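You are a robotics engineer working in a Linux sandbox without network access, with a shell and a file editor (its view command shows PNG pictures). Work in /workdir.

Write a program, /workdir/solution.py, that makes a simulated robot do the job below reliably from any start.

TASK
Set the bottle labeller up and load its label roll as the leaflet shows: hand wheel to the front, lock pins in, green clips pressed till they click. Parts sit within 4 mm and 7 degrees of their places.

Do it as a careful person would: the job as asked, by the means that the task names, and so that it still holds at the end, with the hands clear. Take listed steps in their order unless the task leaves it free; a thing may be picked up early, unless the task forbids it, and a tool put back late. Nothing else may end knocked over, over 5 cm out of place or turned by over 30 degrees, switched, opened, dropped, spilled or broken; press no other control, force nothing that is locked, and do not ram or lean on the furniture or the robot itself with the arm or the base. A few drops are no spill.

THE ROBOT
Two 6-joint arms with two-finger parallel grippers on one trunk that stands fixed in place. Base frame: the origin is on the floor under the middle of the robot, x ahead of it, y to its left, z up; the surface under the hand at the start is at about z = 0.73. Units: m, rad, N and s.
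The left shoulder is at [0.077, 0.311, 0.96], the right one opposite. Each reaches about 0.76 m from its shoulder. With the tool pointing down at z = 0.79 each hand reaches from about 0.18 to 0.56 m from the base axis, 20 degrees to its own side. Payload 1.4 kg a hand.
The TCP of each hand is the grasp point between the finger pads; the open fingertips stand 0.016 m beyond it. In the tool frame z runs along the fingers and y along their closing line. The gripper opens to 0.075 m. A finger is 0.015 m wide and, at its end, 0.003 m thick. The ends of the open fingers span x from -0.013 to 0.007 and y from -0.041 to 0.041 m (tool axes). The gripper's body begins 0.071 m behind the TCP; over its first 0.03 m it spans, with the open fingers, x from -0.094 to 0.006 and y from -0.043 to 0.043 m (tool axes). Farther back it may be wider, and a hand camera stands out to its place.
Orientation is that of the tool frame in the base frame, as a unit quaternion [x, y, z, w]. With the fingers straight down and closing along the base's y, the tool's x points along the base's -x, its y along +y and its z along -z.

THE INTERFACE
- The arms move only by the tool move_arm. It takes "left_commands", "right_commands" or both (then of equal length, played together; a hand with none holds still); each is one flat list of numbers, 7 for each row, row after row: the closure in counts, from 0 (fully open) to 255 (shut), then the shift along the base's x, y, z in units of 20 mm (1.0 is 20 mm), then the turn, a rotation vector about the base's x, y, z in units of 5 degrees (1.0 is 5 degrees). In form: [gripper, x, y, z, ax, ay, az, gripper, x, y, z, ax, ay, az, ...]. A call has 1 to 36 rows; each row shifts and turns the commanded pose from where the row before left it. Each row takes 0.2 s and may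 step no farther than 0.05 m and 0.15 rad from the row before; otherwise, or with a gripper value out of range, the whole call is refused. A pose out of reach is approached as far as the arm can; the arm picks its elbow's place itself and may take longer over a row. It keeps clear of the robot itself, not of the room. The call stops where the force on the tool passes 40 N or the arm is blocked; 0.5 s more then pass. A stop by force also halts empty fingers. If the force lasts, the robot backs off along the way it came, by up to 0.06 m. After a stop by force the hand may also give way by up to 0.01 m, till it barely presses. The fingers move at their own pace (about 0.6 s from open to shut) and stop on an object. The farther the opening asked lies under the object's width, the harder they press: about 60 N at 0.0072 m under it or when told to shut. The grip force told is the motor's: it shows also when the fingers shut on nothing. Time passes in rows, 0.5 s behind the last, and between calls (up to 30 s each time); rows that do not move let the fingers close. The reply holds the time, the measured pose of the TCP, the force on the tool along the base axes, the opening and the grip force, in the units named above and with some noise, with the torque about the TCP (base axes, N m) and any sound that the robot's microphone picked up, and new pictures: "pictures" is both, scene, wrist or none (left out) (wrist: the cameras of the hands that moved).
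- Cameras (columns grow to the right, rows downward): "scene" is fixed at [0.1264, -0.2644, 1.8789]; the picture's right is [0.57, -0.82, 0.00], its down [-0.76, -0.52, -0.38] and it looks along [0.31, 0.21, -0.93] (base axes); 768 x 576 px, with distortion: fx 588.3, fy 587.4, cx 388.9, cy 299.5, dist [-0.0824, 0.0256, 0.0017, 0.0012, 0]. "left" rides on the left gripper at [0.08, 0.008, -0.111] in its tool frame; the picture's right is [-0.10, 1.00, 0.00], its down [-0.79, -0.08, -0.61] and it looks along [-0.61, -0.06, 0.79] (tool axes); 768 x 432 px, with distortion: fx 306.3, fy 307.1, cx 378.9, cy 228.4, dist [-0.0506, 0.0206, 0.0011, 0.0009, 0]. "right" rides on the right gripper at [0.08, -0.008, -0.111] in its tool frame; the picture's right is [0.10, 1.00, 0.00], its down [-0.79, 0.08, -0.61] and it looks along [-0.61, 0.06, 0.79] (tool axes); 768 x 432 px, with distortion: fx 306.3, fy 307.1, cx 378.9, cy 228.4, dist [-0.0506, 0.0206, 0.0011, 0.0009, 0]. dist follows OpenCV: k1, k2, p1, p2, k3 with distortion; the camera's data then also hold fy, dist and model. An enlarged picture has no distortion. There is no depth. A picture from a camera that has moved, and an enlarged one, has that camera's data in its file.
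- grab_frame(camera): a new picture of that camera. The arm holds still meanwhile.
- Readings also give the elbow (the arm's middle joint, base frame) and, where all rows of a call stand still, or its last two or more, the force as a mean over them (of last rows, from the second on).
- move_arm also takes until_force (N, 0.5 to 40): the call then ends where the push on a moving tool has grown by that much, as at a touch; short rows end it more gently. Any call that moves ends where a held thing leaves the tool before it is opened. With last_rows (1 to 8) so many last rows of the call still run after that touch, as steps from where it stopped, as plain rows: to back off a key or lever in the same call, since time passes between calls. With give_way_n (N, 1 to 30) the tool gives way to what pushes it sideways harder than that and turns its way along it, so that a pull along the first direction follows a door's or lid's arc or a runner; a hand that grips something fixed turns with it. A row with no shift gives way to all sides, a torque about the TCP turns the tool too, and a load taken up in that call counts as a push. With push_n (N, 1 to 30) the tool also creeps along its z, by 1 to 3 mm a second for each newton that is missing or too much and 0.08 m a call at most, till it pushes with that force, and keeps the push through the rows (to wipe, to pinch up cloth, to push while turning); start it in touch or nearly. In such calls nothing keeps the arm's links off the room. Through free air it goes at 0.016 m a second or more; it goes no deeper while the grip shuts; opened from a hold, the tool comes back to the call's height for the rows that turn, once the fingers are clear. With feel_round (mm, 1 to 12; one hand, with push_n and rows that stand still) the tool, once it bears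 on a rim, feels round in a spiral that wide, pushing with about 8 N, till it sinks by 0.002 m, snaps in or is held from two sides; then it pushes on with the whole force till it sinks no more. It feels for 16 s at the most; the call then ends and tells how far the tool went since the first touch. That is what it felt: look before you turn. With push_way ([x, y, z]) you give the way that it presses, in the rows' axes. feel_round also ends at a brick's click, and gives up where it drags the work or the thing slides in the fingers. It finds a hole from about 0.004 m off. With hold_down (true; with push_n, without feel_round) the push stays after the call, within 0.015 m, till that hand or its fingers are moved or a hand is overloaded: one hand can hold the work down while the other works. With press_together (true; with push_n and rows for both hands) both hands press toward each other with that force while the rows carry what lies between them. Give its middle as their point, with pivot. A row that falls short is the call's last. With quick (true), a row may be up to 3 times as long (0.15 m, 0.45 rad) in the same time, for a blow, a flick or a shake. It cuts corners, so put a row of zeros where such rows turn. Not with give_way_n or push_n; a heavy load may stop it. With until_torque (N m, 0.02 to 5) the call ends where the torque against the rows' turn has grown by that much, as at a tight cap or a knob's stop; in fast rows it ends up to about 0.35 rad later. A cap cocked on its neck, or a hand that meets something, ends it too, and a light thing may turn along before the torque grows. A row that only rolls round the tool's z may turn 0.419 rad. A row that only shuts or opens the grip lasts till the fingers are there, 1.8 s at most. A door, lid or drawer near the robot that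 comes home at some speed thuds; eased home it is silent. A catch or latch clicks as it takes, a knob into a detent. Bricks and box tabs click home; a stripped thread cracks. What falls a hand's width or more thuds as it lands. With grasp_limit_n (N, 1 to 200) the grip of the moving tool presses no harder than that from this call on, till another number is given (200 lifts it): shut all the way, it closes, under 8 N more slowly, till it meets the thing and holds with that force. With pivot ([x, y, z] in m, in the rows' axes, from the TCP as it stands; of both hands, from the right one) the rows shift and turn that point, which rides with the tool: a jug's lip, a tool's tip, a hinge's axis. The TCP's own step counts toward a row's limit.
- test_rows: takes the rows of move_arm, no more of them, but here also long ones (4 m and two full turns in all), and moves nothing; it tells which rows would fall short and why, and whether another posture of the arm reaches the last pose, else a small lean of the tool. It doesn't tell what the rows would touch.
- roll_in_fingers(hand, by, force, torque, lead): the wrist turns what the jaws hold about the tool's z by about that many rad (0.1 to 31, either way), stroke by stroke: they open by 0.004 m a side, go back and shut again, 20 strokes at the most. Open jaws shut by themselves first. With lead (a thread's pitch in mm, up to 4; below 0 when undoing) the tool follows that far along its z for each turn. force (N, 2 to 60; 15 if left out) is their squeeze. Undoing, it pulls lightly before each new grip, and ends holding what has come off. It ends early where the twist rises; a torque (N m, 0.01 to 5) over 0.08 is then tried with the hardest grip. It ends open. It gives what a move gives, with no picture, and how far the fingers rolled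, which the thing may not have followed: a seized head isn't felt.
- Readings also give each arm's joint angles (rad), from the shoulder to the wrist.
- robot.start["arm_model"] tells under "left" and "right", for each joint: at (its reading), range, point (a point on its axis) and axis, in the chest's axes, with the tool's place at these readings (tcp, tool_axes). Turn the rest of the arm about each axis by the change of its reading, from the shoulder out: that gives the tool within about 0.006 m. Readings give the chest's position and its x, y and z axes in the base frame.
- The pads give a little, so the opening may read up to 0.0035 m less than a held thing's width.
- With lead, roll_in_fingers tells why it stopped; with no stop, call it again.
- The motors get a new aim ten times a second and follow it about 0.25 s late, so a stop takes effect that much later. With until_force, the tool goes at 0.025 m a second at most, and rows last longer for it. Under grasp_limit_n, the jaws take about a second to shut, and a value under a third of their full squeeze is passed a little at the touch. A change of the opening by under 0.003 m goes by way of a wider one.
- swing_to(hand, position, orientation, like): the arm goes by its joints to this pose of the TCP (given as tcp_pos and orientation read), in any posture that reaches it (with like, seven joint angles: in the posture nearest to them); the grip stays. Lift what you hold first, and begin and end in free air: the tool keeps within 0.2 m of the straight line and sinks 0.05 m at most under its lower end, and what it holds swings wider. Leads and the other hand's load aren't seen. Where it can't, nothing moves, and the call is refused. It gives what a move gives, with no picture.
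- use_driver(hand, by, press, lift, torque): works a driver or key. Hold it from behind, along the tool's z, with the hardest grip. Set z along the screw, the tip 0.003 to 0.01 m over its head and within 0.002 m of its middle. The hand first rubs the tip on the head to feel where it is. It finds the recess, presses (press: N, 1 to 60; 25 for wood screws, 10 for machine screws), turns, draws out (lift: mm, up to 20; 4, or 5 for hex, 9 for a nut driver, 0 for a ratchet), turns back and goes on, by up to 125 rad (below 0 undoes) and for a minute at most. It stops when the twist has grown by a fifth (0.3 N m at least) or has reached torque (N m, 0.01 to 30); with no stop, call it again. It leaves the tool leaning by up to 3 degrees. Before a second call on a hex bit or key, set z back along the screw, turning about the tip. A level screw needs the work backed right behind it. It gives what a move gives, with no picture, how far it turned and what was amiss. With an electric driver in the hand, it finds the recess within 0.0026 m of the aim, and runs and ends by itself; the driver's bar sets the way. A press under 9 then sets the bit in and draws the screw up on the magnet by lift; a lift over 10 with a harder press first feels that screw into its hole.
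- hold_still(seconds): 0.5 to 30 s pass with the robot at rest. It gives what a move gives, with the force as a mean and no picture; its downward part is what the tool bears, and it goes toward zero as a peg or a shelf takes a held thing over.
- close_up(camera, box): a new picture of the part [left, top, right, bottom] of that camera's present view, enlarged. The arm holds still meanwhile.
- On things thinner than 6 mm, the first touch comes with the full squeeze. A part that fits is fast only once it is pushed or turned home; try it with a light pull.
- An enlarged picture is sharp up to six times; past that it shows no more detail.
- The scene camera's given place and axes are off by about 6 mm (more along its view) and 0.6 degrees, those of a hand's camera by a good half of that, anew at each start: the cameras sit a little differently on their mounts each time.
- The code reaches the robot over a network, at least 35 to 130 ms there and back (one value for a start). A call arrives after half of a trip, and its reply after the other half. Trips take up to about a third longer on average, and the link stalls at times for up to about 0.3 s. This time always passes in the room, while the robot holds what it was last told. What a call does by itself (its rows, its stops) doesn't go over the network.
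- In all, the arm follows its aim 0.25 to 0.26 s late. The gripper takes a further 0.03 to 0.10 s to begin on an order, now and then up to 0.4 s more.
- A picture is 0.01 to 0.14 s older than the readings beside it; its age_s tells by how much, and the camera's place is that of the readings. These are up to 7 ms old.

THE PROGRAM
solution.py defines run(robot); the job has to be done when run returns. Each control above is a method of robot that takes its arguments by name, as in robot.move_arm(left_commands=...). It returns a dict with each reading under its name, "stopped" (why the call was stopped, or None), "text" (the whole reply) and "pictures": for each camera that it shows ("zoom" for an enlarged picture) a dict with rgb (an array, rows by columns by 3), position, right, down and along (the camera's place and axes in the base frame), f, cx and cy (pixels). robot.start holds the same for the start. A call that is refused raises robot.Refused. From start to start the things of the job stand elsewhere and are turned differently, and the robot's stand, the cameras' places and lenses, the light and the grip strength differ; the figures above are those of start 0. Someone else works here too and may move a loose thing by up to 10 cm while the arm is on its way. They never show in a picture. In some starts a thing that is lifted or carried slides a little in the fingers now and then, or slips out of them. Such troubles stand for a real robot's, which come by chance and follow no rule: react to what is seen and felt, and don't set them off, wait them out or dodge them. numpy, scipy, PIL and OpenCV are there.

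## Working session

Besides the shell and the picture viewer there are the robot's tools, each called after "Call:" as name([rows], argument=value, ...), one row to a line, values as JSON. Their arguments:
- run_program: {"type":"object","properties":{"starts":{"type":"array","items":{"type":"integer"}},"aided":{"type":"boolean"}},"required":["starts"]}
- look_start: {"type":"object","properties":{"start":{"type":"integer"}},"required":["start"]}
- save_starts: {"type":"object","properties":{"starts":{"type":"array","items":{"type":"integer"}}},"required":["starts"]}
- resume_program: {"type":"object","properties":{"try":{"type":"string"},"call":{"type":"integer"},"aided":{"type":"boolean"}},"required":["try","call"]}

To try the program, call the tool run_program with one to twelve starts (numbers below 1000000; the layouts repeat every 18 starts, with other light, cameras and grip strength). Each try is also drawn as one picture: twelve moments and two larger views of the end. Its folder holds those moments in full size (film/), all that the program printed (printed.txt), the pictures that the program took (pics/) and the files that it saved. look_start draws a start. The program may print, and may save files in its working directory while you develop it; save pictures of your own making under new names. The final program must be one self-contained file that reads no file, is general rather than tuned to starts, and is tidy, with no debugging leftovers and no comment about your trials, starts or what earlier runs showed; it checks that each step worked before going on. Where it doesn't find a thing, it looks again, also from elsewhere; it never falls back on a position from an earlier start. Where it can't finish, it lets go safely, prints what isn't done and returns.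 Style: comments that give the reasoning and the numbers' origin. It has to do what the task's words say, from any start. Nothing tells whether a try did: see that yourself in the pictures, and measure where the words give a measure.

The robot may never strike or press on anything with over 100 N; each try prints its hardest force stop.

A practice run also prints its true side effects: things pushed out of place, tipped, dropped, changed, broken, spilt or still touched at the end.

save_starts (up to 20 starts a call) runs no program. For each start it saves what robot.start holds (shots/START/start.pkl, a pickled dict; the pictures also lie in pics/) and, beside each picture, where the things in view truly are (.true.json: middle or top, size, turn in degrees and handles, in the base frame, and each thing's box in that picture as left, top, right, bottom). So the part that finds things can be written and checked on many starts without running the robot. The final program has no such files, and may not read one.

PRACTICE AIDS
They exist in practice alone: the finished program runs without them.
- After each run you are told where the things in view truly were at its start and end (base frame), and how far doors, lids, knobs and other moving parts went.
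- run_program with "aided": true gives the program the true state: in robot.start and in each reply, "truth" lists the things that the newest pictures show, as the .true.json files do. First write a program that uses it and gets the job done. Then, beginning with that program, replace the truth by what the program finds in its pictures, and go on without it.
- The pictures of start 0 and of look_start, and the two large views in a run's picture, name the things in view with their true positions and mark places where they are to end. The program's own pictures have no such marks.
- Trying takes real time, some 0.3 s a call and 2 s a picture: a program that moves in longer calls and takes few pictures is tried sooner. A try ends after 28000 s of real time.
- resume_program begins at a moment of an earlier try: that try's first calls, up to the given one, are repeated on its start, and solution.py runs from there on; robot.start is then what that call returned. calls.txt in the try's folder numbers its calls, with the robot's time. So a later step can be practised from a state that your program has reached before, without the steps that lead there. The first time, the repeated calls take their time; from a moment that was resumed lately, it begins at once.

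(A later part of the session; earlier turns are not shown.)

```bash
cd /workdir; cat src/70_plan.py src/55_bench.py
```

```text
# ---------------------------------------------------------------------------------------------
# Choosing a grip that suits both where a part lies and where it goes
# ---------------------------------------------------------------------------------------------

HOVER = 28 * MM         # above a grip, the fingertips are clear of what they are to take
LOOKOUT = 70 * MM       # from here a part and its surroundings are in view
DETOUR = 6              # the cost of laying a part down and taking it anew


class Seat:
    """Where a part goes, and how it gets there. A stage of the way is how far the part is short of its
    goal (mm), how far behind it (mm), and how far its front is tipped up (degrees)."""

    def __init__(self, name, kind, goal, way, clear, mouth, lean=28, stroke=None, sweep=0, slack=2, play=(0, 0),
                 final=True):
        self.name, self.kind, self.goal, self.way = name, kind, goal, way
        self.downward = way[2] < -0.9           # else it goes onto a shaft
        self.clear = (clear, *mouth[1:])        # from here on, nothing can touch
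        self.mouth = mouth                      # here the fit gets tight
        self.lean = lean                        # degrees that the hand had best lean forward
        self.stroke = stroke                    # at this depth it is drawn to so far behind its goal
        self.sweep = sweep                      # mm that it is slid back and forth if it doesn't go in
        self.slack = slack                      # mm that it may be short of its goal when let go
        self.play = np.array(play) * MM         # from where to where behind its goal it is in its place
        self.final = final                      # it is in the labeller

    def at(self, short, behind=0, tip=0):
        return shifted(self.goal @ pose(behind * MM * EX, rot(tip * DEG * EY)), -short * MM * self.way)

    def contains(self, T):
        """Is a part in this pose past the mouth?"""
        offset = (T - self.goal)[:3, 3]
        return -offset @ self.way < self.mouth[0] * MM and np.linalg.norm(np.cross(offset, self.way)) < 6 * MM

    def threads(self, T):
        """Is it on the shaft, so that it can't be lifted?"""
        return not self.downward and self.contains(T)

    def holds(self, thing):
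        """Is the part within 3.5 mm and 6 degrees of its place?"""
        offset = difference(thing.T, upright(self.kind, self.goal, thing.T))
        offset[:3] -= np.clip(offset[:3] @ self.goal[:3, 0], *self.play) * self.goal[:3, 0]
        return bool(np.linalg.norm(offset[:3]) < 3.5 * MM and np.linalg.norm(offset[3:]) < 6 * DEG)


def alikes(kind, T):
    """The poses in which a part looks the same as in this one."""
    turns = [np.eye(3)] if kind.axis is None else [rot(kind.axis * a * DEG) for a in range(0, 360, 12)]
    if kind.axis is not None and abs(T[2, :3] @ kind.axis) < 0.9:
        spoke = EZ if kind.axis is EX else EX
        up = unit(T[2, :3] - (T[2, :3] @ kind.axis) * kind.axis)
        turns = [rot(kind.axis * np.arctan2(np.cross(spoke, up) @ kind.axis, spoke @ up)) @ R for R in turns]
    if kind.reversible:
        turns += [R @ rot(EZ * np.pi) for R in turns]
    return np.array([T @ pose(rotation=R) for R in turns])


def cramp(bench, tools, gap, without):
    """The cost of the lack of room at these poses of the fingers."""
    spare = bench.spare(tools, gap, without) / MM if len(tools) else np.zeros(0)
    return np.where(spare < -2.5, np.inf, 0.05 * np.maximum(3 - spare, 0) ** 2)


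def strain(hand, tools, gap, away, without):
    """The cost of being at these poses of the fingers and of backing away from them; infinite if it can't be."""
    cost = np.zeros(len(tools))
    for share in (0, 1, 0.4, 0.12, 0.25) if np.any(away) else (0,):
        poses = tools.copy()
        poses[:, :3, 3] += share * away
        open_ = np.isfinite(cost)
        cost[open_] += cramp(hand.bench, poses[open_], gap, without)
        open_ = np.isfinite(cost)
        if open_.any():
            ideal, _ = hand.chain.inverse(poses[open_])
            error = hand.drift.at(np.median(ideal, axis=0))[0]
            read = poses[open_] @ inv(hand.fingers)
            read[:, :3, :3], read[:, :3, 3] = rot(-error[3:]) @ read[:, :3, :3], read[:, :3, 3] - error[:3]
            q, room = hand.chain.inverse(read, ideal)
            elbow = np.minimum(q[:, 2], ideal[:, 2] + 0.15)
            cost[open_] += np.where(room < 0.1, np.inf, 8 * np.maximum(0.3 - room, 0)
                                    + 15 * np.maximum(Chain.EASY - elbow, 0) ** 2)
    return cost


@lru_cache(maxsize=None)
def grips(kind):
    """Poses of the fingers in a part's frame, and a cost for each."""
    rows = []
    for rank, hold in enumerate(kind.holds):
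        for lean in range(0, 71, 5):
            R = rot(-EY * lean * DEG) @ DOWN
            rows.append((pose(hold - R @ PAD, R), 0.4 * rank))
    # A part that has fallen over is taken from any side, with the fingertips as deep as the floor allows.
    points = hand_points(round(kind.width / MM) + 1)[0]
    for face, facing, lean in product(kind.faces, (0, np.pi), range(0, 360, 5)):
        R = rot(EZ * facing) @ rot(-EY * lean * DEG) @ DOWN
        tip = face.mean(1) + np.clip(R[:, 2] / 0.35, -1, 1) * (np.ptp(face, axis=1) - TIP_WIDTH * np.abs(R[:, 0])) / 2
        T = pose(tip - R @ TIP, R)
        if kind.shape.distance(apply(T, points)).min() > 0:
            rows.append((T, 3))
    return [np.array(column) for column in zip(*rows)]


def slant(tools):
    """The cost of taking something with the fingers in these poses. Best is a level closing line; a hand that
    leans more than 60 degrees comes too low with its camera."""
    return np.where((np.abs(tools[..., 2, 1]) > 0.65) | (tools[..., 2, 2] > -0.49), np.inf, (tools[..., 2, 1] / 0.3) ** 2)


def taking(hand, thing, tools):
    kind = thing.kind
    cost = strain(hand, tools, kind.width + 2 * kind.clearance, LOOKOUT * retreat(tools), [thing])
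    cost[np.isfinite(cost)] += cramp(hand.bench, tools[np.isfinite(cost)], kind.width, [thing])
    for miss in hand.bench.misses:      # within 4 mm and 8 degrees of a grip that failed
        cost += 2 * (np.abs((tools - miss)[:, :3] / (0.14, 0.14, 0.14, 4 * MM)).max((1, 2)) < 1)
    return cost


def leaning(seat, holds):
    """The cost of the lean that the hand has at the seat with these grips."""
    tools = seat.goal @ holds
    lean = np.arctan2(-tools[:, 2, 0], -tools[:, 2, 2]) / DEG
    if seat.final:
        return np.where((0 <= lean.round()) & (lean < 76) & (holds[:, 1, 1] > 0), ((lean - seat.lean) / 15) ** 2, np.inf)
    return slant(tools) + ((lean - seat.lean) / 30) ** 2


def seating(hand, thing, seat, holds):
    gap, back = thing.kind.width + 4 * MM, -(seat.clear[0] - seat.mouth[0] + 10) * MM * seat.way
    return (0.5 * strain(hand, seat.at(3) @ holds, gap, 0, [thing])
            + strain(hand, seat.at(*seat.mouth) @ holds, gap, back, [thing]))


def plan(hand, thing, seat, limit=np.inf):
    """The best grip for taking the thing and bringing it into the seat: its cost, the thing's pose as the
    hand is to take it, and the fingers' pose in that."""
    (holds, cost), poses = grips(thing.kind), alikes(thing.kind, thing.T)
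    tools = poses[:, None] @ holds
    cost = cost + leaning(seat, holds) + slant(tools)
    priced, best = np.zeros(len(holds), bool), (np.inf, None, None)
    while cost.min() < min(best[0], limit):         # the most promising ones first
        pose_at, hold_at = np.unravel_index(np.argsort(cost, axis=None)[:16], cost.shape)
        new = np.unique(hold_at[~priced[hold_at]])
        if len(new):
            cost[:, new] += seating(hand, thing, seat, holds[new])
            priced[new] = True
            continue
        total = cost[pose_at, hold_at] + taking(hand, thing, tools[pose_at, hold_at])
        cost[pose_at, hold_at], k = np.inf, total.argmin()
        if total[k] < best[0]:
            best = total[k], poses[pose_at[k]], holds[hold_at[k]]
    return best


def detours(hands, thing, seat, places):
    """For each place, the cost of bringing the thing there and on into the seat, directly or by one more place."""
    holds, extra = grips(thing.kind)
    tools = np.array([alikes(thing.kind, T)[:, None] @ holds for T in (thing.T, *(place.goal for place in places))])
    tried, suited = slant(tools) < 0.01, np.isfinite(leaning(seat, holds))
    tried[0] = np.isfinite(slant(tools[0]))
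    onward, between = [], []
    for hand in hands:
        there, finish = np.full(tried.shape, np.inf), leaning(seat, holds)
        there[tried] = slant(tools[tried]) + taking(hand, thing, tools[tried])
        finish[suited] += seating(hand, thing, seat, holds[suited])
        taken = there.min(1) + extra                # by pose and grip
        onward.append((taken[1:] + finish).min(1))
        between.append((taken[:, None] + there[1:, 0]).min(2) + DETOUR)
    onward, between = np.min(onward, axis=0), np.min(between, axis=0)
    return between[0] + np.minimum(onward, (between[1:] + onward).min(1))


def resting_place(kind, T):
    """A seat that is only a place to lay a part down."""
    return Seat('place for the ' + kind.name, kind, T, -EZ, kind.lift / MM + 12, (kind.lift / MM - 6, 0, 0), 15,
                slack=13, final=False)


def seats(base):
    """The leaflet's steps 2 to 9, in its order."""
    def seat(name, kind, place, way, *stages, **options):
        return Seat(name, kind, base @ pose(np.array(place) * MM), base[:3, :3] @ way, *stages, **options)

    def in_notch(notch, above):
        return 0, SOCKET_Y + notch[0], PLATE_TOP - notch[2] + above

    def on_shaft(name, kind, y, x, **options):
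        depth = x + kind.shape.half[0] / MM - SHAFT_END
        return seat(name, kind, (x, y, SHAFT_Z), EX, depth + 10, (depth - 2, 0, 0), **options)

    # The peel plate has 1 mm of play between the side plates, and a clip has 0.5 mm on one. So they go in
    # tipped and too far back, and are drawn forward until they drop. The side plates rock by 4 mm,
    # which a stroke has to outdo. The fingers meet the wall before the inner disc does: the roll pushes it on.
    left, right = SHAFTS
    sides = (('rear', SOCKET_X), ('front', -SOCKET_X))
    return [
        *(seat(side + ' side plate', PLATE, (x, SOCKET_Y, DECK + 27.5), -EZ, 22, (13.3, 0, 0), sweep=6)
          for side, x in sides),
        seat('black roller', BLACK_ROLLER, in_notch(BLACK_NOTCH, AXLE), -EZ, 36, (18.5, 0.3, -1.5), sweep=10),
        seat('orange roller', ORANGE_ROLLER, in_notch(ORANGE_NOTCH, AXLE), -EZ, 42, (18.5, 0.3, -1.5), sweep=10),
        seat('peel plate', PEEL, in_notch(PEEL_NOTCH, -PEEL_EAR), -EZ, 42, (27, 4, -5), 25, stroke=(6, -7), sweep=9),
        *(seat(side + ' clip', CLIP, (x, SOCKET_Y + KEY_NOTCH[0], PLATE_TOP + 1.5), -EZ, 17,
               (6, 3 * np.sign(x), 6 * np.sign(x)), stroke=(6, -7 * np.sign(x)), sweep=7, slack=2.5, play=(-2, 2))
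          for side, x in sides),
        on_shaft('inner disc', DISC, left, WALL - 4, lean=40, slack=12, play=(-12, 0)),
        on_shaft('label roll', ROLL, left, WALL - 28),
        on_shaft('spool', SPOOL, right, WALL - 28),
        on_shaft('outer disc', DISC, left, WALL - 52),
        *(seat(side + ' lock pin', PIN, (PIN_X, y, SHAFT_Z + SHAFT_RADIUS + 4.3), -EZ, 35, (24.5, 0, 0), sweep=7, slack=12)
          for side, y in (('left', left), ('right', right)))]
# ---------------------------------------------------------------------------------------------
# The bench: what stands where, and what room that leaves a hand
# ---------------------------------------------------------------------------------------------

TABLE = 0.73
DOWN = np.diag([-1.0, 1, -1])           # the tool pointing down, closing along y
PAD = np.array([-2, 0, 8]) * MM         # the point between the pads that is laid on a part
TIP, TIP_WIDTH = 16 * MM * EZ, 12 * MM


@lru_cache(maxsize=None)
def hand_points(gap):
    """Points on a hand that is open by so many mm, in the tool frame, and the room that each one needs."""
    edges = finger_shape(gap).edges[::4, :3]
    half = gap / 2 + 24
    blocks = [([-72, -half, -60], [7, half, -53]), ([-94, -half, -101], [7, half, -69]),        # slides, body
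              ([-50, -45, -200], [50, 45, -101]), ([55, -24, -135], [100, 24, -98])]           # wrist, camera
    grids = [np.stack(np.meshgrid(*np.linspace(a, b, 5).T), -1).reshape(-1, 3) * MM for a, b in blocks]
    points = np.vstack([edges, *grids])
    return points, 1 * MM + 0.06 * np.linalg.norm((points - PAD)[:, ::2], axis=1)


def upright(kind, T, like):
    """A round part's pose, turned about its axis to be as near to another as can be."""
    if kind.axis is None:
        return T
    return pose(T[:3, 3], turn_between(like[:3, :3] @ kind.axis, T[:3, :3] @ kind.axis) @ like[:3, :3])


def box_of(shape, T):
    return apply(T, shape.middle + shape.half * np.array([(x, y, z) for x in (-1, 1) for y in (-1, 1) for z in (-1, 1)]))


def grid(x, y, step):
    return np.stack(np.meshgrid(np.arange(*x, step), np.arange(*y, step), [TABLE]), -1).reshape(-1, 3)


class Thing(Body):
    def __init__(self, kind, T):
        super().__init__(kind.shape, T, 1.5 * MM)
        self.kind = kind
        self.fitted = False     # it is part of the labeller now


class Bench:
    # Behind the labeller stand a basket and the leaflet; the hands keep out of this space (mm).
    BACK = Shape().block((165, 400), (-150, 220), (0, 110)).block((215, 400), (-600, -150), (0, 110))
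    FRONT = 0.235       # from the labeller's middle to the table's edge

    def __init__(self):
        self.base, self.boards, self.things = None, [], []
        self.lost = set()       # the kinds of which a part has gone missing
        self.seat = None        # the one that is being filled
        self.misses = []        # poses of the fingers at which they failed to take a part

    def lose(self, thing):
        self.things.remove(thing)
        self.lost.add(thing.kind)

    def landmarks(self):
        return [self.base, *self.boards] if self.base else []

    def labeller(self):
        return [self.base, *(thing for thing in self.things if thing.fitted and thing.kind is PLATE)]

    def bodies(self, without=()):
        return [body for body in (*self.landmarks(), *self.things) if body not in without]

    def obstacles(self, without=()):
        return [*self.bodies(without), Body(self.BACK, self.base.T)] if self.base else []

    def missing(self):
        """The kinds of which not all are found. What stands in holders comes with its board."""
        awaited = [kind for shape, parts in BOARDS if all(board.shape is not shape for board in self.boards) for kind, _ in parts]
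        return [kind for kind in KINDS if kind not in awaited and sum(thing.kind is kind for thing in self.things) < kind.count]

    def floor(self, points):
        """The points, set down on the table or on the board that lies there."""
        points = np.array(points) * (1, 1, 0) + TABLE * EZ
        for body in self.landmarks():
            on = (np.abs(apply(inv(body.T), points) - body.shape.middle) < body.shape.half - 3 * MM)[:, :2].all(1)
            points[on, 2] = TABLE + (DECK if body is self.base else BOARD) * MM
        return points

    @staticmethod
    def lies_on(thing, board):
        return not thing.fitted and (np.abs(apply(inv(board.T), thing.T[:3, 3])) < board.shape.half)[:2].all()

    def room(self, points, without, reach):
        """How far each point is from the table and the things, as far as that is within the reach."""
        flat = points.reshape(-1, 3)
        x, y, z = np.ascontiguousarray(flat.T)
        room = np.minimum(z - TABLE, reach)
        for body in self.obstacles(without):
            box = box_of(body.shape, body.T)
            low, high = box.min(0) - reach, box.max(0) + reach
            near = np.flatnonzero((z < high[2]) & (low[0] < x) & (x < high[0]) & (low[1] < y) & (y < high[1]))
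            if len(near):
                room[near] = np.minimum(room[near], body.shape.distance(apply(inv(body.T), flat[near])))
        return room.reshape(points.shape[:-1])

    def has_room(self, thing, T):
        """Could the part lie like this, a centimetre from other things and from the table's front edge?"""
        points = apply(T, np.vstack([thing.shape.corners, thing.shape.filling])) * (1, 1, 0) + (TABLE + 5 * MM) * EZ
        return apply(inv(self.base.T), points)[:, 0].min() > 0.01 - self.FRONT and self.gaps(points, thing).min() > 0.01

    def gaps(self, points, thing):
        return np.min([body.shape.distance(apply(inv(body.T), points)) for body in self.bodies([thing])], axis=0)

    def free_spots(self, thing):
        """Places on the strip in front of the labeller, the roomiest first."""
        x = -0.1 - np.clip(thing.shape.half.max(), 0.04, 0.06)
        spots = apply(self.base.T, [(x, y, 0) for y in np.linspace(-0.15, 0.15, 5)])
        return spots[np.argsort(0.1 * np.abs(spots[:, 1]) - self.gaps(spots + 5 * MM * EZ, thing))]

    def spare(self, tools, gap, without=()):
        """For each pose of the fingers, the least room that the hand has beyond what it needs."""
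        points, needed = hand_points(round(gap / MM))
        return (self.room(points @ tools[:, :3, :3].swapaxes(1, 2) + tools[:, None, :3, 3], without, 0.017) - needed).min(1)

    def unsunk(self, view, kind, T, slack=0):
        """One view tells distance poorly. What seems sunk into the floor is in truth nearer to the camera."""
        corners, ray = apply(T, kind.shape.corners), view.camera[:3, 3] - T[:3, 3]
        return shifted(T, ray / ray[2] * max(np.max(self.floor(corners)[:, 2] - corners[:, 2]) - slack, 0))

    def inspect(self, view, thing, doubt, least=View.FAIR_SHARE, seen=0.25):
        """Correct a lying part's pose. Returns the share of its edges that match, 0 if that is less than
        `least`, or None if less of it than `seen` is in view."""
        kind, others = thing.kind, self.bodies([thing])
        if view.seen(thing, others) < seen:
            return None
        if kind is PEEL and thing.T[2, 2] > 0.9:
            # It is seen edge on, which tells little of its height and tilt; but what it stands on fixes them.
            known = spread((50, 50, 0.5), (50, 0.3, 50), thing.T[:3, :3])
            doubt = np.linalg.inv(np.linalg.inv(doubt) + np.linalg.inv(known))
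        fits = []
        for turn in [np.eye(4), *(() if thing.fitted or self.seat and self.seat.contains(thing.T) else kind.mistakes)]:
            body = thing.at(thing.T @ turn)
            if kind in self.lost or thing.T[2, :3] @ body.T[2, :3] > 0.5:       # only what was lost may be overturned
                motion, _, share, count = view.fit([body], doubt, others)
                fits.append(((share - 0.6 - 0.05 * bool(fits)) * count, motion, share, count, body))
        note('ways', [round(f[0]) for f in fits])
        score, motion, share, count, body = max(fits, key=lambda row: row[0])
        T = upright(kind, motion @ body.T, body.T)
        note('sight', kind.name, share, count, 'score', score, 'seen', view.seen(thing.at(T), others), 'tint',
             *(view.tint(thing.at(T), others, c) for c in (kind.colour or WHITE, WHITE)), T[:3, 3] / MM,
             difference(T, thing.T) / np.repeat([MM, DEG], 3))
        if share > least:
            thing.T = self.unsunk(view, kind, T, 0.7 * MM)
        return share if share > least else 0

    def find_boards(self, view):
        for shape, parts in BOARDS:
            if all(board.shape is not shape for board in self.boards):
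                places = grid(self.base.T[0, 3] + np.array([-0.15, 0.1]), view.camera[1, 3] + np.array([-0.25, 0.25]), 0.008)
                rests = [pose(rotation=self.base.T[:3, :3] @ rot(EZ * yaw * DEG)) for yaw in range(-20, 21, 4)]
                T = view.locate(shape, rests, places, spread((6, 6, 0.5), (0.1, 0.1, 2)), self.bodies(), blur=5)
                if T is not None:
                    self.boards.append(Body(shape, T))
                    # What lies on it was taken to lie on the table, and so farther away: it is looked for again.
                    self.things = [thing for thing in self.things if not self.lies_on(thing, self.boards[-1])]
                    self.things += [Thing(kind, T @ pose(np.array(place) * MM)) for kind, place in parts]

    def follow_boards(self, view):
        """The boards lie loose and get nudged, and the parts on them go along."""
        for board in self.boards:
            motion, _, share, count = view.refine([board], spread((1.5, 1.5, 0.01), (0.01, 0.01, 0.4)), self.bodies([board]))
            if share > view.FAIR_SHARE and count > 150:
                for thing in self.things:
                    if self.lies_on(thing, board):
                        thing.T = motion @ thing.T
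                board.T = motion @ board.T

    def candidates(self, view, kind):
        """Where in the view a part of this kind may lie, the likeliest poses first."""
        picture, eye = view.pictures[0], view.camera[:3, 3]
        places = self.floor(grid(self.base.T[0, 3] + np.array([-0.25, 0.165]), eye[1] + np.array([-0.24, 0.24]), 0.005))
        middles = places + min(kind.shape.half) * EZ
        likely = view.clear(middles, ())
        if kind.colour:         # within 3 cm, for the middle may be a hole
            away = cv2.distanceTransform((~picture.mask(kind.colour)).astype(np.uint8), cv2.DIST_L2, 3)
            seen = apply(inv(view.camera), middles[likely])
            likely[likely] = away[tuple(picture.project(seen)[:, ::-1].astype(int).T)] < 0.03 * picture.focal[0] / seen[:, 2]
        doubt = spread((4, 4, 2.5), (3, 3, 5))
        guesses = view.seek(kind.shape, kind.rests(), places[likely])
        if self.seat and self.seat.kind is kind:
            guesses += [self.seat.at(short) for short in np.arange(0, self.seat.mouth[0], 10)]
        # The right colour inside the outline adds about 0.2 to a score.
        least = 0.75 if kind.shape.edges[:, 12].any() else 0.62
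        chosen = []
        for score, T in view.rank(kind.shape, guesses, doubt, self.bodies()):
            if score > least and all(np.linalg.norm(difference(T, other) * Chain.LEVER) > 0.03 for other in chosen):
                chosen.append(T)
        return [self.unsunk(view, kind, T, 1 * MM) for T in chosen[:4]]

    def overlaps(self, thing):
        """Would the part be inside something else? The shapes have no bores, so a shaft doesn't count."""
        points = apply(thing.T, thing.shape.filling)
        others = self.obstacles([self.base] if self.seat and self.seat.threads(thing.T) else [])
        return any(np.mean(body.shape.distance(apply(inv(body.T), points)) < 0) > 0.25 for body in others)
```

```bash
cd /workdir; cat src/30_parts.py src/10_geom.py; cat dev/aid.py dev/full.py
```

```text
# ---------------------------------------------------------------------------------------------
# The kit. Sizes are in mm, measured in close views. Every part has the frame that it will have in
# the labeller: x to the back, y to the left, z up, with the origin in its middle.
# ---------------------------------------------------------------------------------------------

YELLOW, BLUE, RED, ORANGE, GREEN, BLACK, TEAL, WHITE = range(1, 9)
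# Hue and its tolerance, range of saturation, range of brightness. The wood is yellow too, but paler.
COLOURS = {YELLOW: ((43, 9), (0.66, 1), (0.2, 9)), BLUE: ((216, 20), (0.33, 1), (0.1, 9)),
           RED: ((3, 10), (0.6, 1), (0.1, 9)), ORANGE: ((20, 8), (0.68, 1), (0.2, 9)),
           GREEN: ((118, 19), (0.35, 1), (0.2, 9)), BLACK: ((0, 180), (0, 0.5), (0, 0.42)),
           TEAL: ((152, 28), (0.16, 1), (0.08, 9)), WHITE: ((0, 180), (0, 0.5), (0.75, 9))}

DECK = 10                       # top of the base plate
SOCKET_X, SOCKET_Y, SOCKET_TOP = 56, -95, 24
SHAFTS, SHAFT_Z, SHAFT_END, SHAFT_RADIUS = (118.3, 35.2), 85.2, -49.4, 12       # left and right
WALL, PIN_X = 28, -36           # the face that the reels lie against; the holes in the shafts
PLATE_TOP = DECK + 55
# The notches of a side plate, from left to right: place, width, depth.
PEEL_NOTCH, BLACK_NOTCH, KEY_NOTCH, ORANGE_NOTCH = (45, 5.1, 20), (12, 9, 18), (-8, 6.6, 7), (-28, 9, 18)
AXLE = 4
PEEL_EAR = -5.5                 # the lower edge of the peel plate's ears


def base_shape():
    shape = Shape().box((-84.7, 84.7), (-169.8, 169.8), (0, DECK - 0.7))       # bevels hide the true edges
    shape.box((WALL + 0.2, 37.3), (9.4, 154.5), (DECK, 104.4))
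    for y in SHAFTS:
        shape.lathe([(SHAFT_END, 9), (SHAFT_END + 4, SHAFT_RADIUS), (WALL, SHAFT_RADIUS)], (0, y, SHAFT_Z))
        shape.ring(np.array([PIN_X, y, SHAFT_Z + SHAFT_RADIUS - 0.4]), 2, 4.1, (1, 0), (1, 0))
    for x in (-SOCKET_X, SOCKET_X):
        shape.socket((x, SOCKET_Y), (8.7, 121.2), 3.8, (DECK, SOCKET_TOP - 0.3))
    label = [(-77.7, 30.1, DECK), (-62, 30.1, DECK), (-62, 130, DECK), (-77.7, 130, DECK)]
    for a, b in zip(label, label[1:] + label[:1]):
        shape.line(a, b, EZ, EZ)
    return shape


PLATE_HOLDERS, PEEL_HOLDER = ((59.8, -35.2), (117.8, -35.2)), (-59.7, 71.9)
DISC_HOLDERS, PIN_STANDS = ((-105.2, 50.6), (-25.3, 50.6)), ((84.7, 74.8), (84.7, 19.8))


def roller_board_shape():
    shape = Shape().box((-150, 150), (-105, 105), (0, 8))
    for place in PLATE_HOLDERS:
        shape.socket(place, (10.8, 123.4), 3, (8, 16))
    shape.socket(PEEL_HOLDER, (104.8, 4.8), 3.5, (8, 16))
    for x in (-89.6, -21.4):
        for y in (7.4, -62):
            shape.block((x - 5, x + 5), (y - 18, y + 18), (8, 14))          # a roller's cradle and its horns
            for side in (-1, 1):
                shape.block((x - 5, x + 5), (y + side * 13, y + side * 18), (8, 22))
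    return shape


def reel_board_shape():
    shape = Shape().box((-150, 150), (-105, 105), (0, 8))
    for place in DISC_HOLDERS:
        shape.socket(place, (10, 54.7), 3.4, (8, 20))
    for x, y in PIN_STANDS:
        shape.lathe([(8, 7.6), (35.5, 7.6)], (x, y, 0), axis=2)
    for x, half, rails in ((-82.6, 24.3, (-77.5, -31.2)), (48.3, 30, (-72.1, -37.8))):
        for y in rails:
            shape.box((x - half, x + half), (y - 2.4, y + 2.4), (8, 13))
    return shape


def plate_shape():
    outline = [(-60, -27.5), (60, -27.5), (60, 27.5)]
    for y, width, depth in (PEEL_NOTCH, BLACK_NOTCH, KEY_NOTCH, ORANGE_NOTCH):
        outline += [(y + side * width / 2, 27.5 - low * depth) for side, low in ((1, 0), (1, 1), (-1, 1), (-1, 0))]
    outline.append((-60, 27.5))
    shape = Shape().prism(outline, 0, (-4, 4))
    for (left, top), (right, _) in zip(outline[2::2], outline[3::2]):
        shape.block((-4, 4), (right, left), (-27.5, top))
    return shape


def peel_shape():
    half = [(18, 68), (PEEL_EAR, 68), (PEEL_EAR, 51.2), (-18, 51.2)]
    shape = Shape().prism(half + [(z, -x) for z, x in half[::-1]], 1, (-2, 2))
    return shape.block((-51.2, 51.2), (-2, 2), (-18, 18)).block((-68, 68), (-2, 2), (PEEL_EAR, 18))


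def clip_shape():
    """A bar with two skirts; a seam shows where they meet."""
    half = [(7.4, 7.4), (-7.5, 7.4), (-7.5, 4.5), (-0.5, 4.5)]
    shape = Shape().prism(half + [(z, -x) for z, x in half[::-1]], 1, (-32, 32), GREEN)
    for side in (-1, 1):
        shape.line((side * 7.4, -32, -0.5), (side * 7.4, 32, -0.5), side * EX, side * EX)
        shape.block((side * 4.5, side * 7.4), (-32, 32), (-7.5, 7.4))
    return shape.block((-7.4, 7.4), (-32, 32), (-0.5, 7.4))


def mirrored(half):
    return [(-x, radius) for x, radius in half[::-1]] + half


def roller_shape(colour, front, back):
    collar = [(47, 7), (50.2, 7), (50.2, AXLE)]
    shape = Shape().lathe([(-47, 13.9), (47, 13.9)], colour=colour).lathe(collar + [(back, AXLE)])
    return shape.lathe(front + mirrored(collar)[:3])


def reel_shape(half, bores, colour=0):
    shape = Shape().lathe(mirrored(half), colour=colour)
    for side in (-1, 1):
        for radius in bores:
            shape.ring(EX * side * half[-1][0], 0, radius, (side, 0), (side, 0))
    return shape


def finger_shape(gap):
    """The fingers, in the tool frame, and the gripper's body behind them."""
    shape = Shape()
    # Cuts across a finger: z, x of its front and back, y of its inside and of its outside in front and behind.
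    cuts = [(16, 6, -5.6, 0, 2.6, 2.6), (-10.2, 6.3, -27.9, 0.56, 7.1, 7.1), (-53.3, 6.7, -64.1, 3.1, 24.4, 13.6)]
    for side in (-1, 1):
        rings = [np.array([(x, side * (gap / 2 + y), z)
                           for x, y in ((front, inner), (front, outer), (back, behind), (back, inner))])
                 for z, front, back, inner, outer, behind in cuts]
        for near, far in zip(rings, rings[1:]):
            normals = side * unit(np.cross(np.roll(far, -1, axis=0) - far, near - far))
            normals *= np.sign(normals[0] @ EX)
            for k in range(4):
                shape.line(near[k], far[k], normals[k], normals[k - 1])
                if near is rings[0]:
                    shape.line(near[k], near[(k + 1) % 4], normals[k], EZ)
            shape.solid(np.vstack([near, far]))
    return shape.block((-94, 7), (-gap / 2 - 24, gap / 2 + 24), (-101, cuts[-1][0]))


class Kind:
    """A kind of part. The fingers always close along its y."""

    def __init__(self, name, shape, width, holds, faces, clearance, colour=0, axis=None, reversible=True, lift=15,
                 ups=(EZ,), lays=None, mistakes=(), count=1, tints=None):
        self.name, self.shape, self.colour, self.count = name, shape, colour, count
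        self.tints = {colour: 0.5} if tints is None else tints      # the least share of each colour in its face
        self.width = width * MM                 # between the fingers
        self.holds = np.array(holds) * MM       # where the pads may lie when it is upright, the best place first
        self.faces = np.array(faces) * MM       # how far fingertips may reach when it isn't: spans of x, y and z
        self.clearance = clearance * MM         # on each side, between the open fingers and the part
        self.lift = lift * MM                   # straight up, to be out of its holder
        self.axis = axis                        # of a round part
        self.reversible = reversible            # the same after half a turn about z
        self.ups = ups                          # with which sides up it is looked for
        self.lays = ups if lays is None else lays       # and with which it may be laid down
        self.mistakes = [pose(rotation=rot(turn * DEG)) for turn in mistakes]       # turns that are hard to see

    def rest(self, up, yaw):
        """Its pose on a level floor at the origin."""
        return pose(-(self.shape.corners @ up).min() * EZ, rot(EZ * yaw * DEG) @ turn_between(up, EZ))

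    def rests(self):
        """All that look different, 15 degrees apart."""
        return [self.rest(up, yaw) for up in self.ups
                for yaw in range(0, 15 if up is self.axis else 180 if self.reversible and up is EZ else 360, 15)]


def round_face(x, z):
    return [((-x, x), (0, 0), (-z, z))]


PLATE = Kind('side plate', plate_shape(), 31, [(0, -8, 23.5)], [((-3.3, 3.3), (-8, -8), (11, 27))], 3, reversible=False,
             ups=(EZ, EX, -EX), mistakes=(180 * EZ, 180 * EX, 180 * EY), count=2, tints={})
BLACK_ROLLER = Kind('black roller', roller_shape(BLACK, [(-65.5, AXLE)], 65.5), 28,
                    [(x, 0, z) for z in (1.5, 5) for x in (0, -14, 14)], round_face(10, 9), 6, BLACK, EX)
ORANGE_ROLLER = Kind('orange roller', roller_shape(ORANGE, [(-79.5, 20.3), (-67.3, 20.3), (-67.3, AXLE)], 65.5), 28,
                     [(x, 0, z) for z in (1.5, 5) for x in (-8, 6, -20)], round_face(10, 9), 6, ORANGE, EX,
                     reversible=False, mistakes=(180 * EZ,))
PEEL = Kind('peel plate', peel_shape(), 4, [(0, 0, 10)], [], 8, ups=(EZ, EY), lays=(), mistakes=(180 * EY,),
            tints={WHITE: 0.3})
CLIP = Kind('green clip', clip_shape(), 64, [(0, 0, 9.5), (0, 0, 11)],
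            [((-6.7, 6.7), (0, 0), (low, 6.7)) for low in (-6.7, -0.8)], 3, GREEN,
            lays=(EZ, EX), mistakes=(90 * EY, 180 * EY, 270 * EY), count=2)
DISC = Kind('guide disc', reel_shape([(3.7, 34)], [12.6], YELLOW), 68, [(-3.5, 0, 0)], round_face(3, 9), 3.5, YELLOW, EX,
            lift=18, ups=(EZ, EX), lays=(EX,), count=2)
ROLL = Kind('label roll', reel_shape([(19.8, 28.1)], [12.6, 15.1]), 56, [(-6, 0, 0)], round_face(6, 7), 8, TEAL, EX,
            ups=(EZ, EX), tints={TEAL: 0.05, WHITE: 0.12})
SPOOL = Kind('spool', reel_shape([(24, 16.2), (24, 20), (27.6, 20)], [12.6], BLUE), 32, [(-4, 0, 0), (-4, 0, 4.5)],
             round_face(19, 7), 7, BLUE, EX, ups=(EZ, EX))
PIN = Kind('lock pin', Shape().lathe([(-4.3, 6.3), (29.4, 6.3)], axis=2, colour=RED).lathe([(-28, 3), (-4.3, 3)], axis=2),
           13, [(-1.5, 0, 22)], [((-5.3, 5.3), (0, 0), (8, 22))], 9, RED, EZ, reversible=False, lift=32, ups=(EX,), count=2)
KINDS = ORANGE_ROLLER, SPOOL, CLIP, DISC, PIN, BLACK_ROLLER, ROLL, PLATE, PEEL      # the easiest to see first

# The boards, each with the parts that stand in its holders.
BOARD = 8       # thickness
BOARDS = ((roller_board_shape(), [*((PLATE, (*place, BOARD + 27.5)) for place in PLATE_HOLDERS),
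                                  (PEEL, (*PEEL_HOLDER, BOARD + 18))]),
          (reel_board_shape(), [*((DISC, (*place, BOARD + 34)) for place in DISC_HOLDERS),
                                *((PIN, (*place, 40)) for place in PIN_STANDS)]))
from contextlib import suppress
from functools import cached_property, lru_cache, reduce
from itertools import product

import numpy as np
import cv2
from scipy.linalg import block_diag
from scipy.optimize import least_squares
from scipy.spatial import ConvexHull
from scipy.spatial.transform import Rotation

MM = 0.001
DEG = np.pi / 180
EX, EY, EZ = np.eye(3)


class Mishap(Exception):
    """A step didn't turn out as it should."""


# ---------------------------------------------------------------------------------------------
# Poses (4 x 4 matrices)
# ---------------------------------------------------------------------------------------------

def unit(v):
    v = np.asarray(v, float)
    return v / np.maximum(np.linalg.norm(v, axis=-1, keepdims=True), 1e-12)


def rot(vector):
    return cv2.Rodrigues(np.asarray(vector, float))[0]


def rotvec(matrix):
    return Rotation.from_matrix(matrix).as_rotvec()


def pose(position=(0, 0, 0), rotation=None):
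    T = np.eye(4)
    T[:3, 3] = position
    if rotation is not None:
        T[:3, :3] = rotation
    return T


def inv(T):
    return pose(-T[:3, :3].T @ T[:3, 3], T[:3, :3].T)


def apply(T, points):
    return np.asarray(points, float) @ T[:3, :3].T + T[:3, 3]


def shifted(T, by):
    return pose(T[:3, 3] + by, T[:3, :3])


def twist(delta, pivot):
    """The motion that turns by delta[3:] about the pivot and shifts by delta[:3]."""
    R = rot(delta[3:])
    return pose(pivot + delta[:3] - R @ pivot, R)


def difference(T, start):
    """Shift and turn, in the outer frame, that lead from start to T."""
    return np.r_[T[:3, 3] - start[:3, 3], rotvec(T[:3, :3] @ start[:3, :3].T)]


def moved(T, delta):
    return twist(delta, T[:3, 3]) @ T


def skew(v):
    return np.array([[0, -v[2], v[1]], [v[2], 0, -v[0]], [-v[1], v[0], 0.0]])


def turn_between(a, b):
    """The smallest rotation that takes direction a to direction b."""
    axis = np.cross(a, b)
    sine = np.linalg.norm(axis)
    return rot((axis / sine if sine > 1e-9 else EY) * np.arctan2(sine, np.dot(a, b)))


def spread(shift_mm, turn_deg, axes=None):
    """Covariance of a pose from standard deviations along and about the given axes."""
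    sigma = np.r_[np.broadcast_to(shift_mm, 3) * MM, np.broadcast_to(turn_deg, 3) * DEG]
    B = np.kron(np.eye(2), np.eye(3) if axes is None else axes)
    return B @ np.diag(sigma ** 2) @ B.T



# ===== dev aids =====
import pickle,sys,os,time,json,re
np.set_printoptions(precision=1,suppress=True,linewidth=220)
LOG=[]
def note(*a):
    if not LOG: LOG.append(open('log.txt','w'))
    print(*[f'{x:.2f}' if isinstance(x,(float,np.floating)) else x for x in a],flush=True,file=LOG[0])
NAMES={'side plate':PLATE,'white peel plate':PEEL,'black roller':BLACK_ROLLER,'orange drive roller':ORANGE_ROLLER,'yellow guide disc':DISC,'label roll':ROLL,'blue take-up spool':SPOOL,'red lock pin':PIN,'green axle clip':CLIP}
def true_bench(s):
    L=json.load(open('/workdir/dev/truth.json'))[str(s%18)]; b=Bench()
    for n,T in L:
        T=np.array(T)
        if n=='labeller base': b.base=Body(base_shape(),T)
        elif 'board' in n: b.boards.append(Body(roller_board_shape() if n=='roller board' else reel_board_shape(),T))
        else: b.things.append(Thing(NAMES[n],T))
    return b
SNAP=[0]
def snap(view,bodies,bench,tag=''):
    p=view.pictures[-1]; img=(255*(p.rgb[:,:,::-1]/255.)**(1/1.3)).astype(np.uint8)
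    v=View(view.pictures,view.camera,view.riders[:1])
    for B,O,col,vv in ((bench.landmarks(),[t for t in bench.things if not any(t.shape is b.shape and np.linalg.norm(t.T[:3,3]-b.T[:3,3])<.015 for b in bodies)]+bodies,(255,128,0),v),(bodies,bench.landmarks(),(0,255,255),v),([view.riders[0].at(view.camera@view.riders[0].T)],bodies,(255,0,255),View(view.pictures,view.camera)))[:3 if view.riders else 2]:
        try: m=vv._marks(p,B,np.eye(4),O,5,3000)
        except Exception: continue
        for u in m.pixel: cv2.circle(img,tuple(np.round(u*16).astype(int)),11,col,-1,cv2.LINE_AA,4)
    SNAP[0]+=1; cv2.imwrite(f's{SNAP[0]:03d}.jpg',img,[1,92]); note('  snap',SNAP[0])
    pickle.dump(([dict(rgb=q.rgb,focal=q.focal,centre=q.centre,dist=q.dist) for q in view.pictures],view.camera,[(b.T,) for b in bodies],[r.T for r in view.riders],[(t.kind.name,t.T,t.fitted) for t in bench.things],bench.base.T,view.riders[0].shape.half[1] if view.riders else None,[k.name for k in KINDS if bodies and k.shape is bodies[0].shape]),open(f's{SNAP[0]:03d}.pkl','wb')) if KEEP else None
KEEP=False
class Counted:
    def __init__(s,r,n=0): s.r=r; s.n=n; s.start=r.start; s.Refused=r.Refused; s.t=0
    def __getattr__(s,k):
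        f=getattr(s.r,k)
        def g(**a):
            s.n+=1; r=f(**a); s.t=r.get('t',s.t)
            if r.get('truth'): s.truth=r['truth']
            if r.get('stopped'): note('STOPPED',r['stopped'])
            if r.get('heard'): note('HEARD',repr(r['heard']))
            return r
        return g
def check(hand,T,kind):
    L=[np.array(t['centre']) for t in getattr(hand.robot,'truth',[]) if NAMES.get(t['name']) is kind]
    c=apply(T,kind.shape.middle*(kind is not PIN))
    if L: note('   truth-est',(min(L,key=lambda p:np.linalg.norm(p-c))-c)*1e3,'elbow %.2f'%hand.q[2])
def start_no(): return int(os.getcwd().split('start')[-1].split('_')[0])
class Pk(pickle.Pickler):
    def persistent_id(s,o):
        if isinstance(o,Counted): return ('robot',0)
        if isinstance(o,Kind): return ('kind',KINDS.index(o))
        if isinstance(o,Shape):
            L=[k.shape for k in KINDS]+[b[0] for b in BOARDS]
            return ('shape',[i for i,x in enumerate(L) if x is o][0]) if any(x is o for x in L) else ('base',0)
        if isinstance(o,type) and o.__name__ in ('Job','Hand','Bench','Body','Thing','Chain','Drift','Seat'): return ('class',o.__name__)
        if isinstance(o,dict) and 'text' in o: return ('reply',0)
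def checkpoint(name,job):
    robot=job.hands[0].robot; name=name.replace(' ','_'); note('== checkpoint',name,'call',robot.n,'t',robot.t,'cpu %.0f'%time.process_time(),time.strftime('%H:%M:%S'))
    Pk(open(f'cp_{robot.n}.pkl','wb')).dump(job)
def restore(run,n,robot):
    robot=Counted(robot,n)
    class U(pickle.Unpickler):
        def persistent_load(s,p):
            k,i=p
            return {'robot':lambda:robot,'kind':lambda:KINDS[i],'shape':lambda:([k.shape for k in KINDS]+[b[0] for b in BOARDS])[i],'base':base_shape,'class':lambda:globals()[i],'reply':lambda:robot.start}[k]()
    return U(open(f'/workdir/runs/{run}/cp_{n}.pkl','rb')).load()
def guarded(f):
    def g(robot):
        try: f(robot)
        except Exception:
            import traceback; note(traceback.format_exc()); print('CRASH')
    return g
def is_true(thing):
    if 'start' not in os.getcwd(): return ''
    d=min(np.linalg.norm(t.T[:3,3]-thing.T[:3,3]) for t in true_bench(start_no()).things if t.kind is thing.kind)
    return 'TRUE' if d<.03 else 'FALSE? %.0f'%(d*1e3)
def profiled(f):
    def g(robot):
        import cProfile
        p=cProfile.Profile(time.process_time); p.enable()
        try: f(robot)
        finally: p.disable(); p.dump_stats('prof.out')
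    return g
@guarded
@profiled
def run(robot):
    Job(Counted(robot)).run()
```

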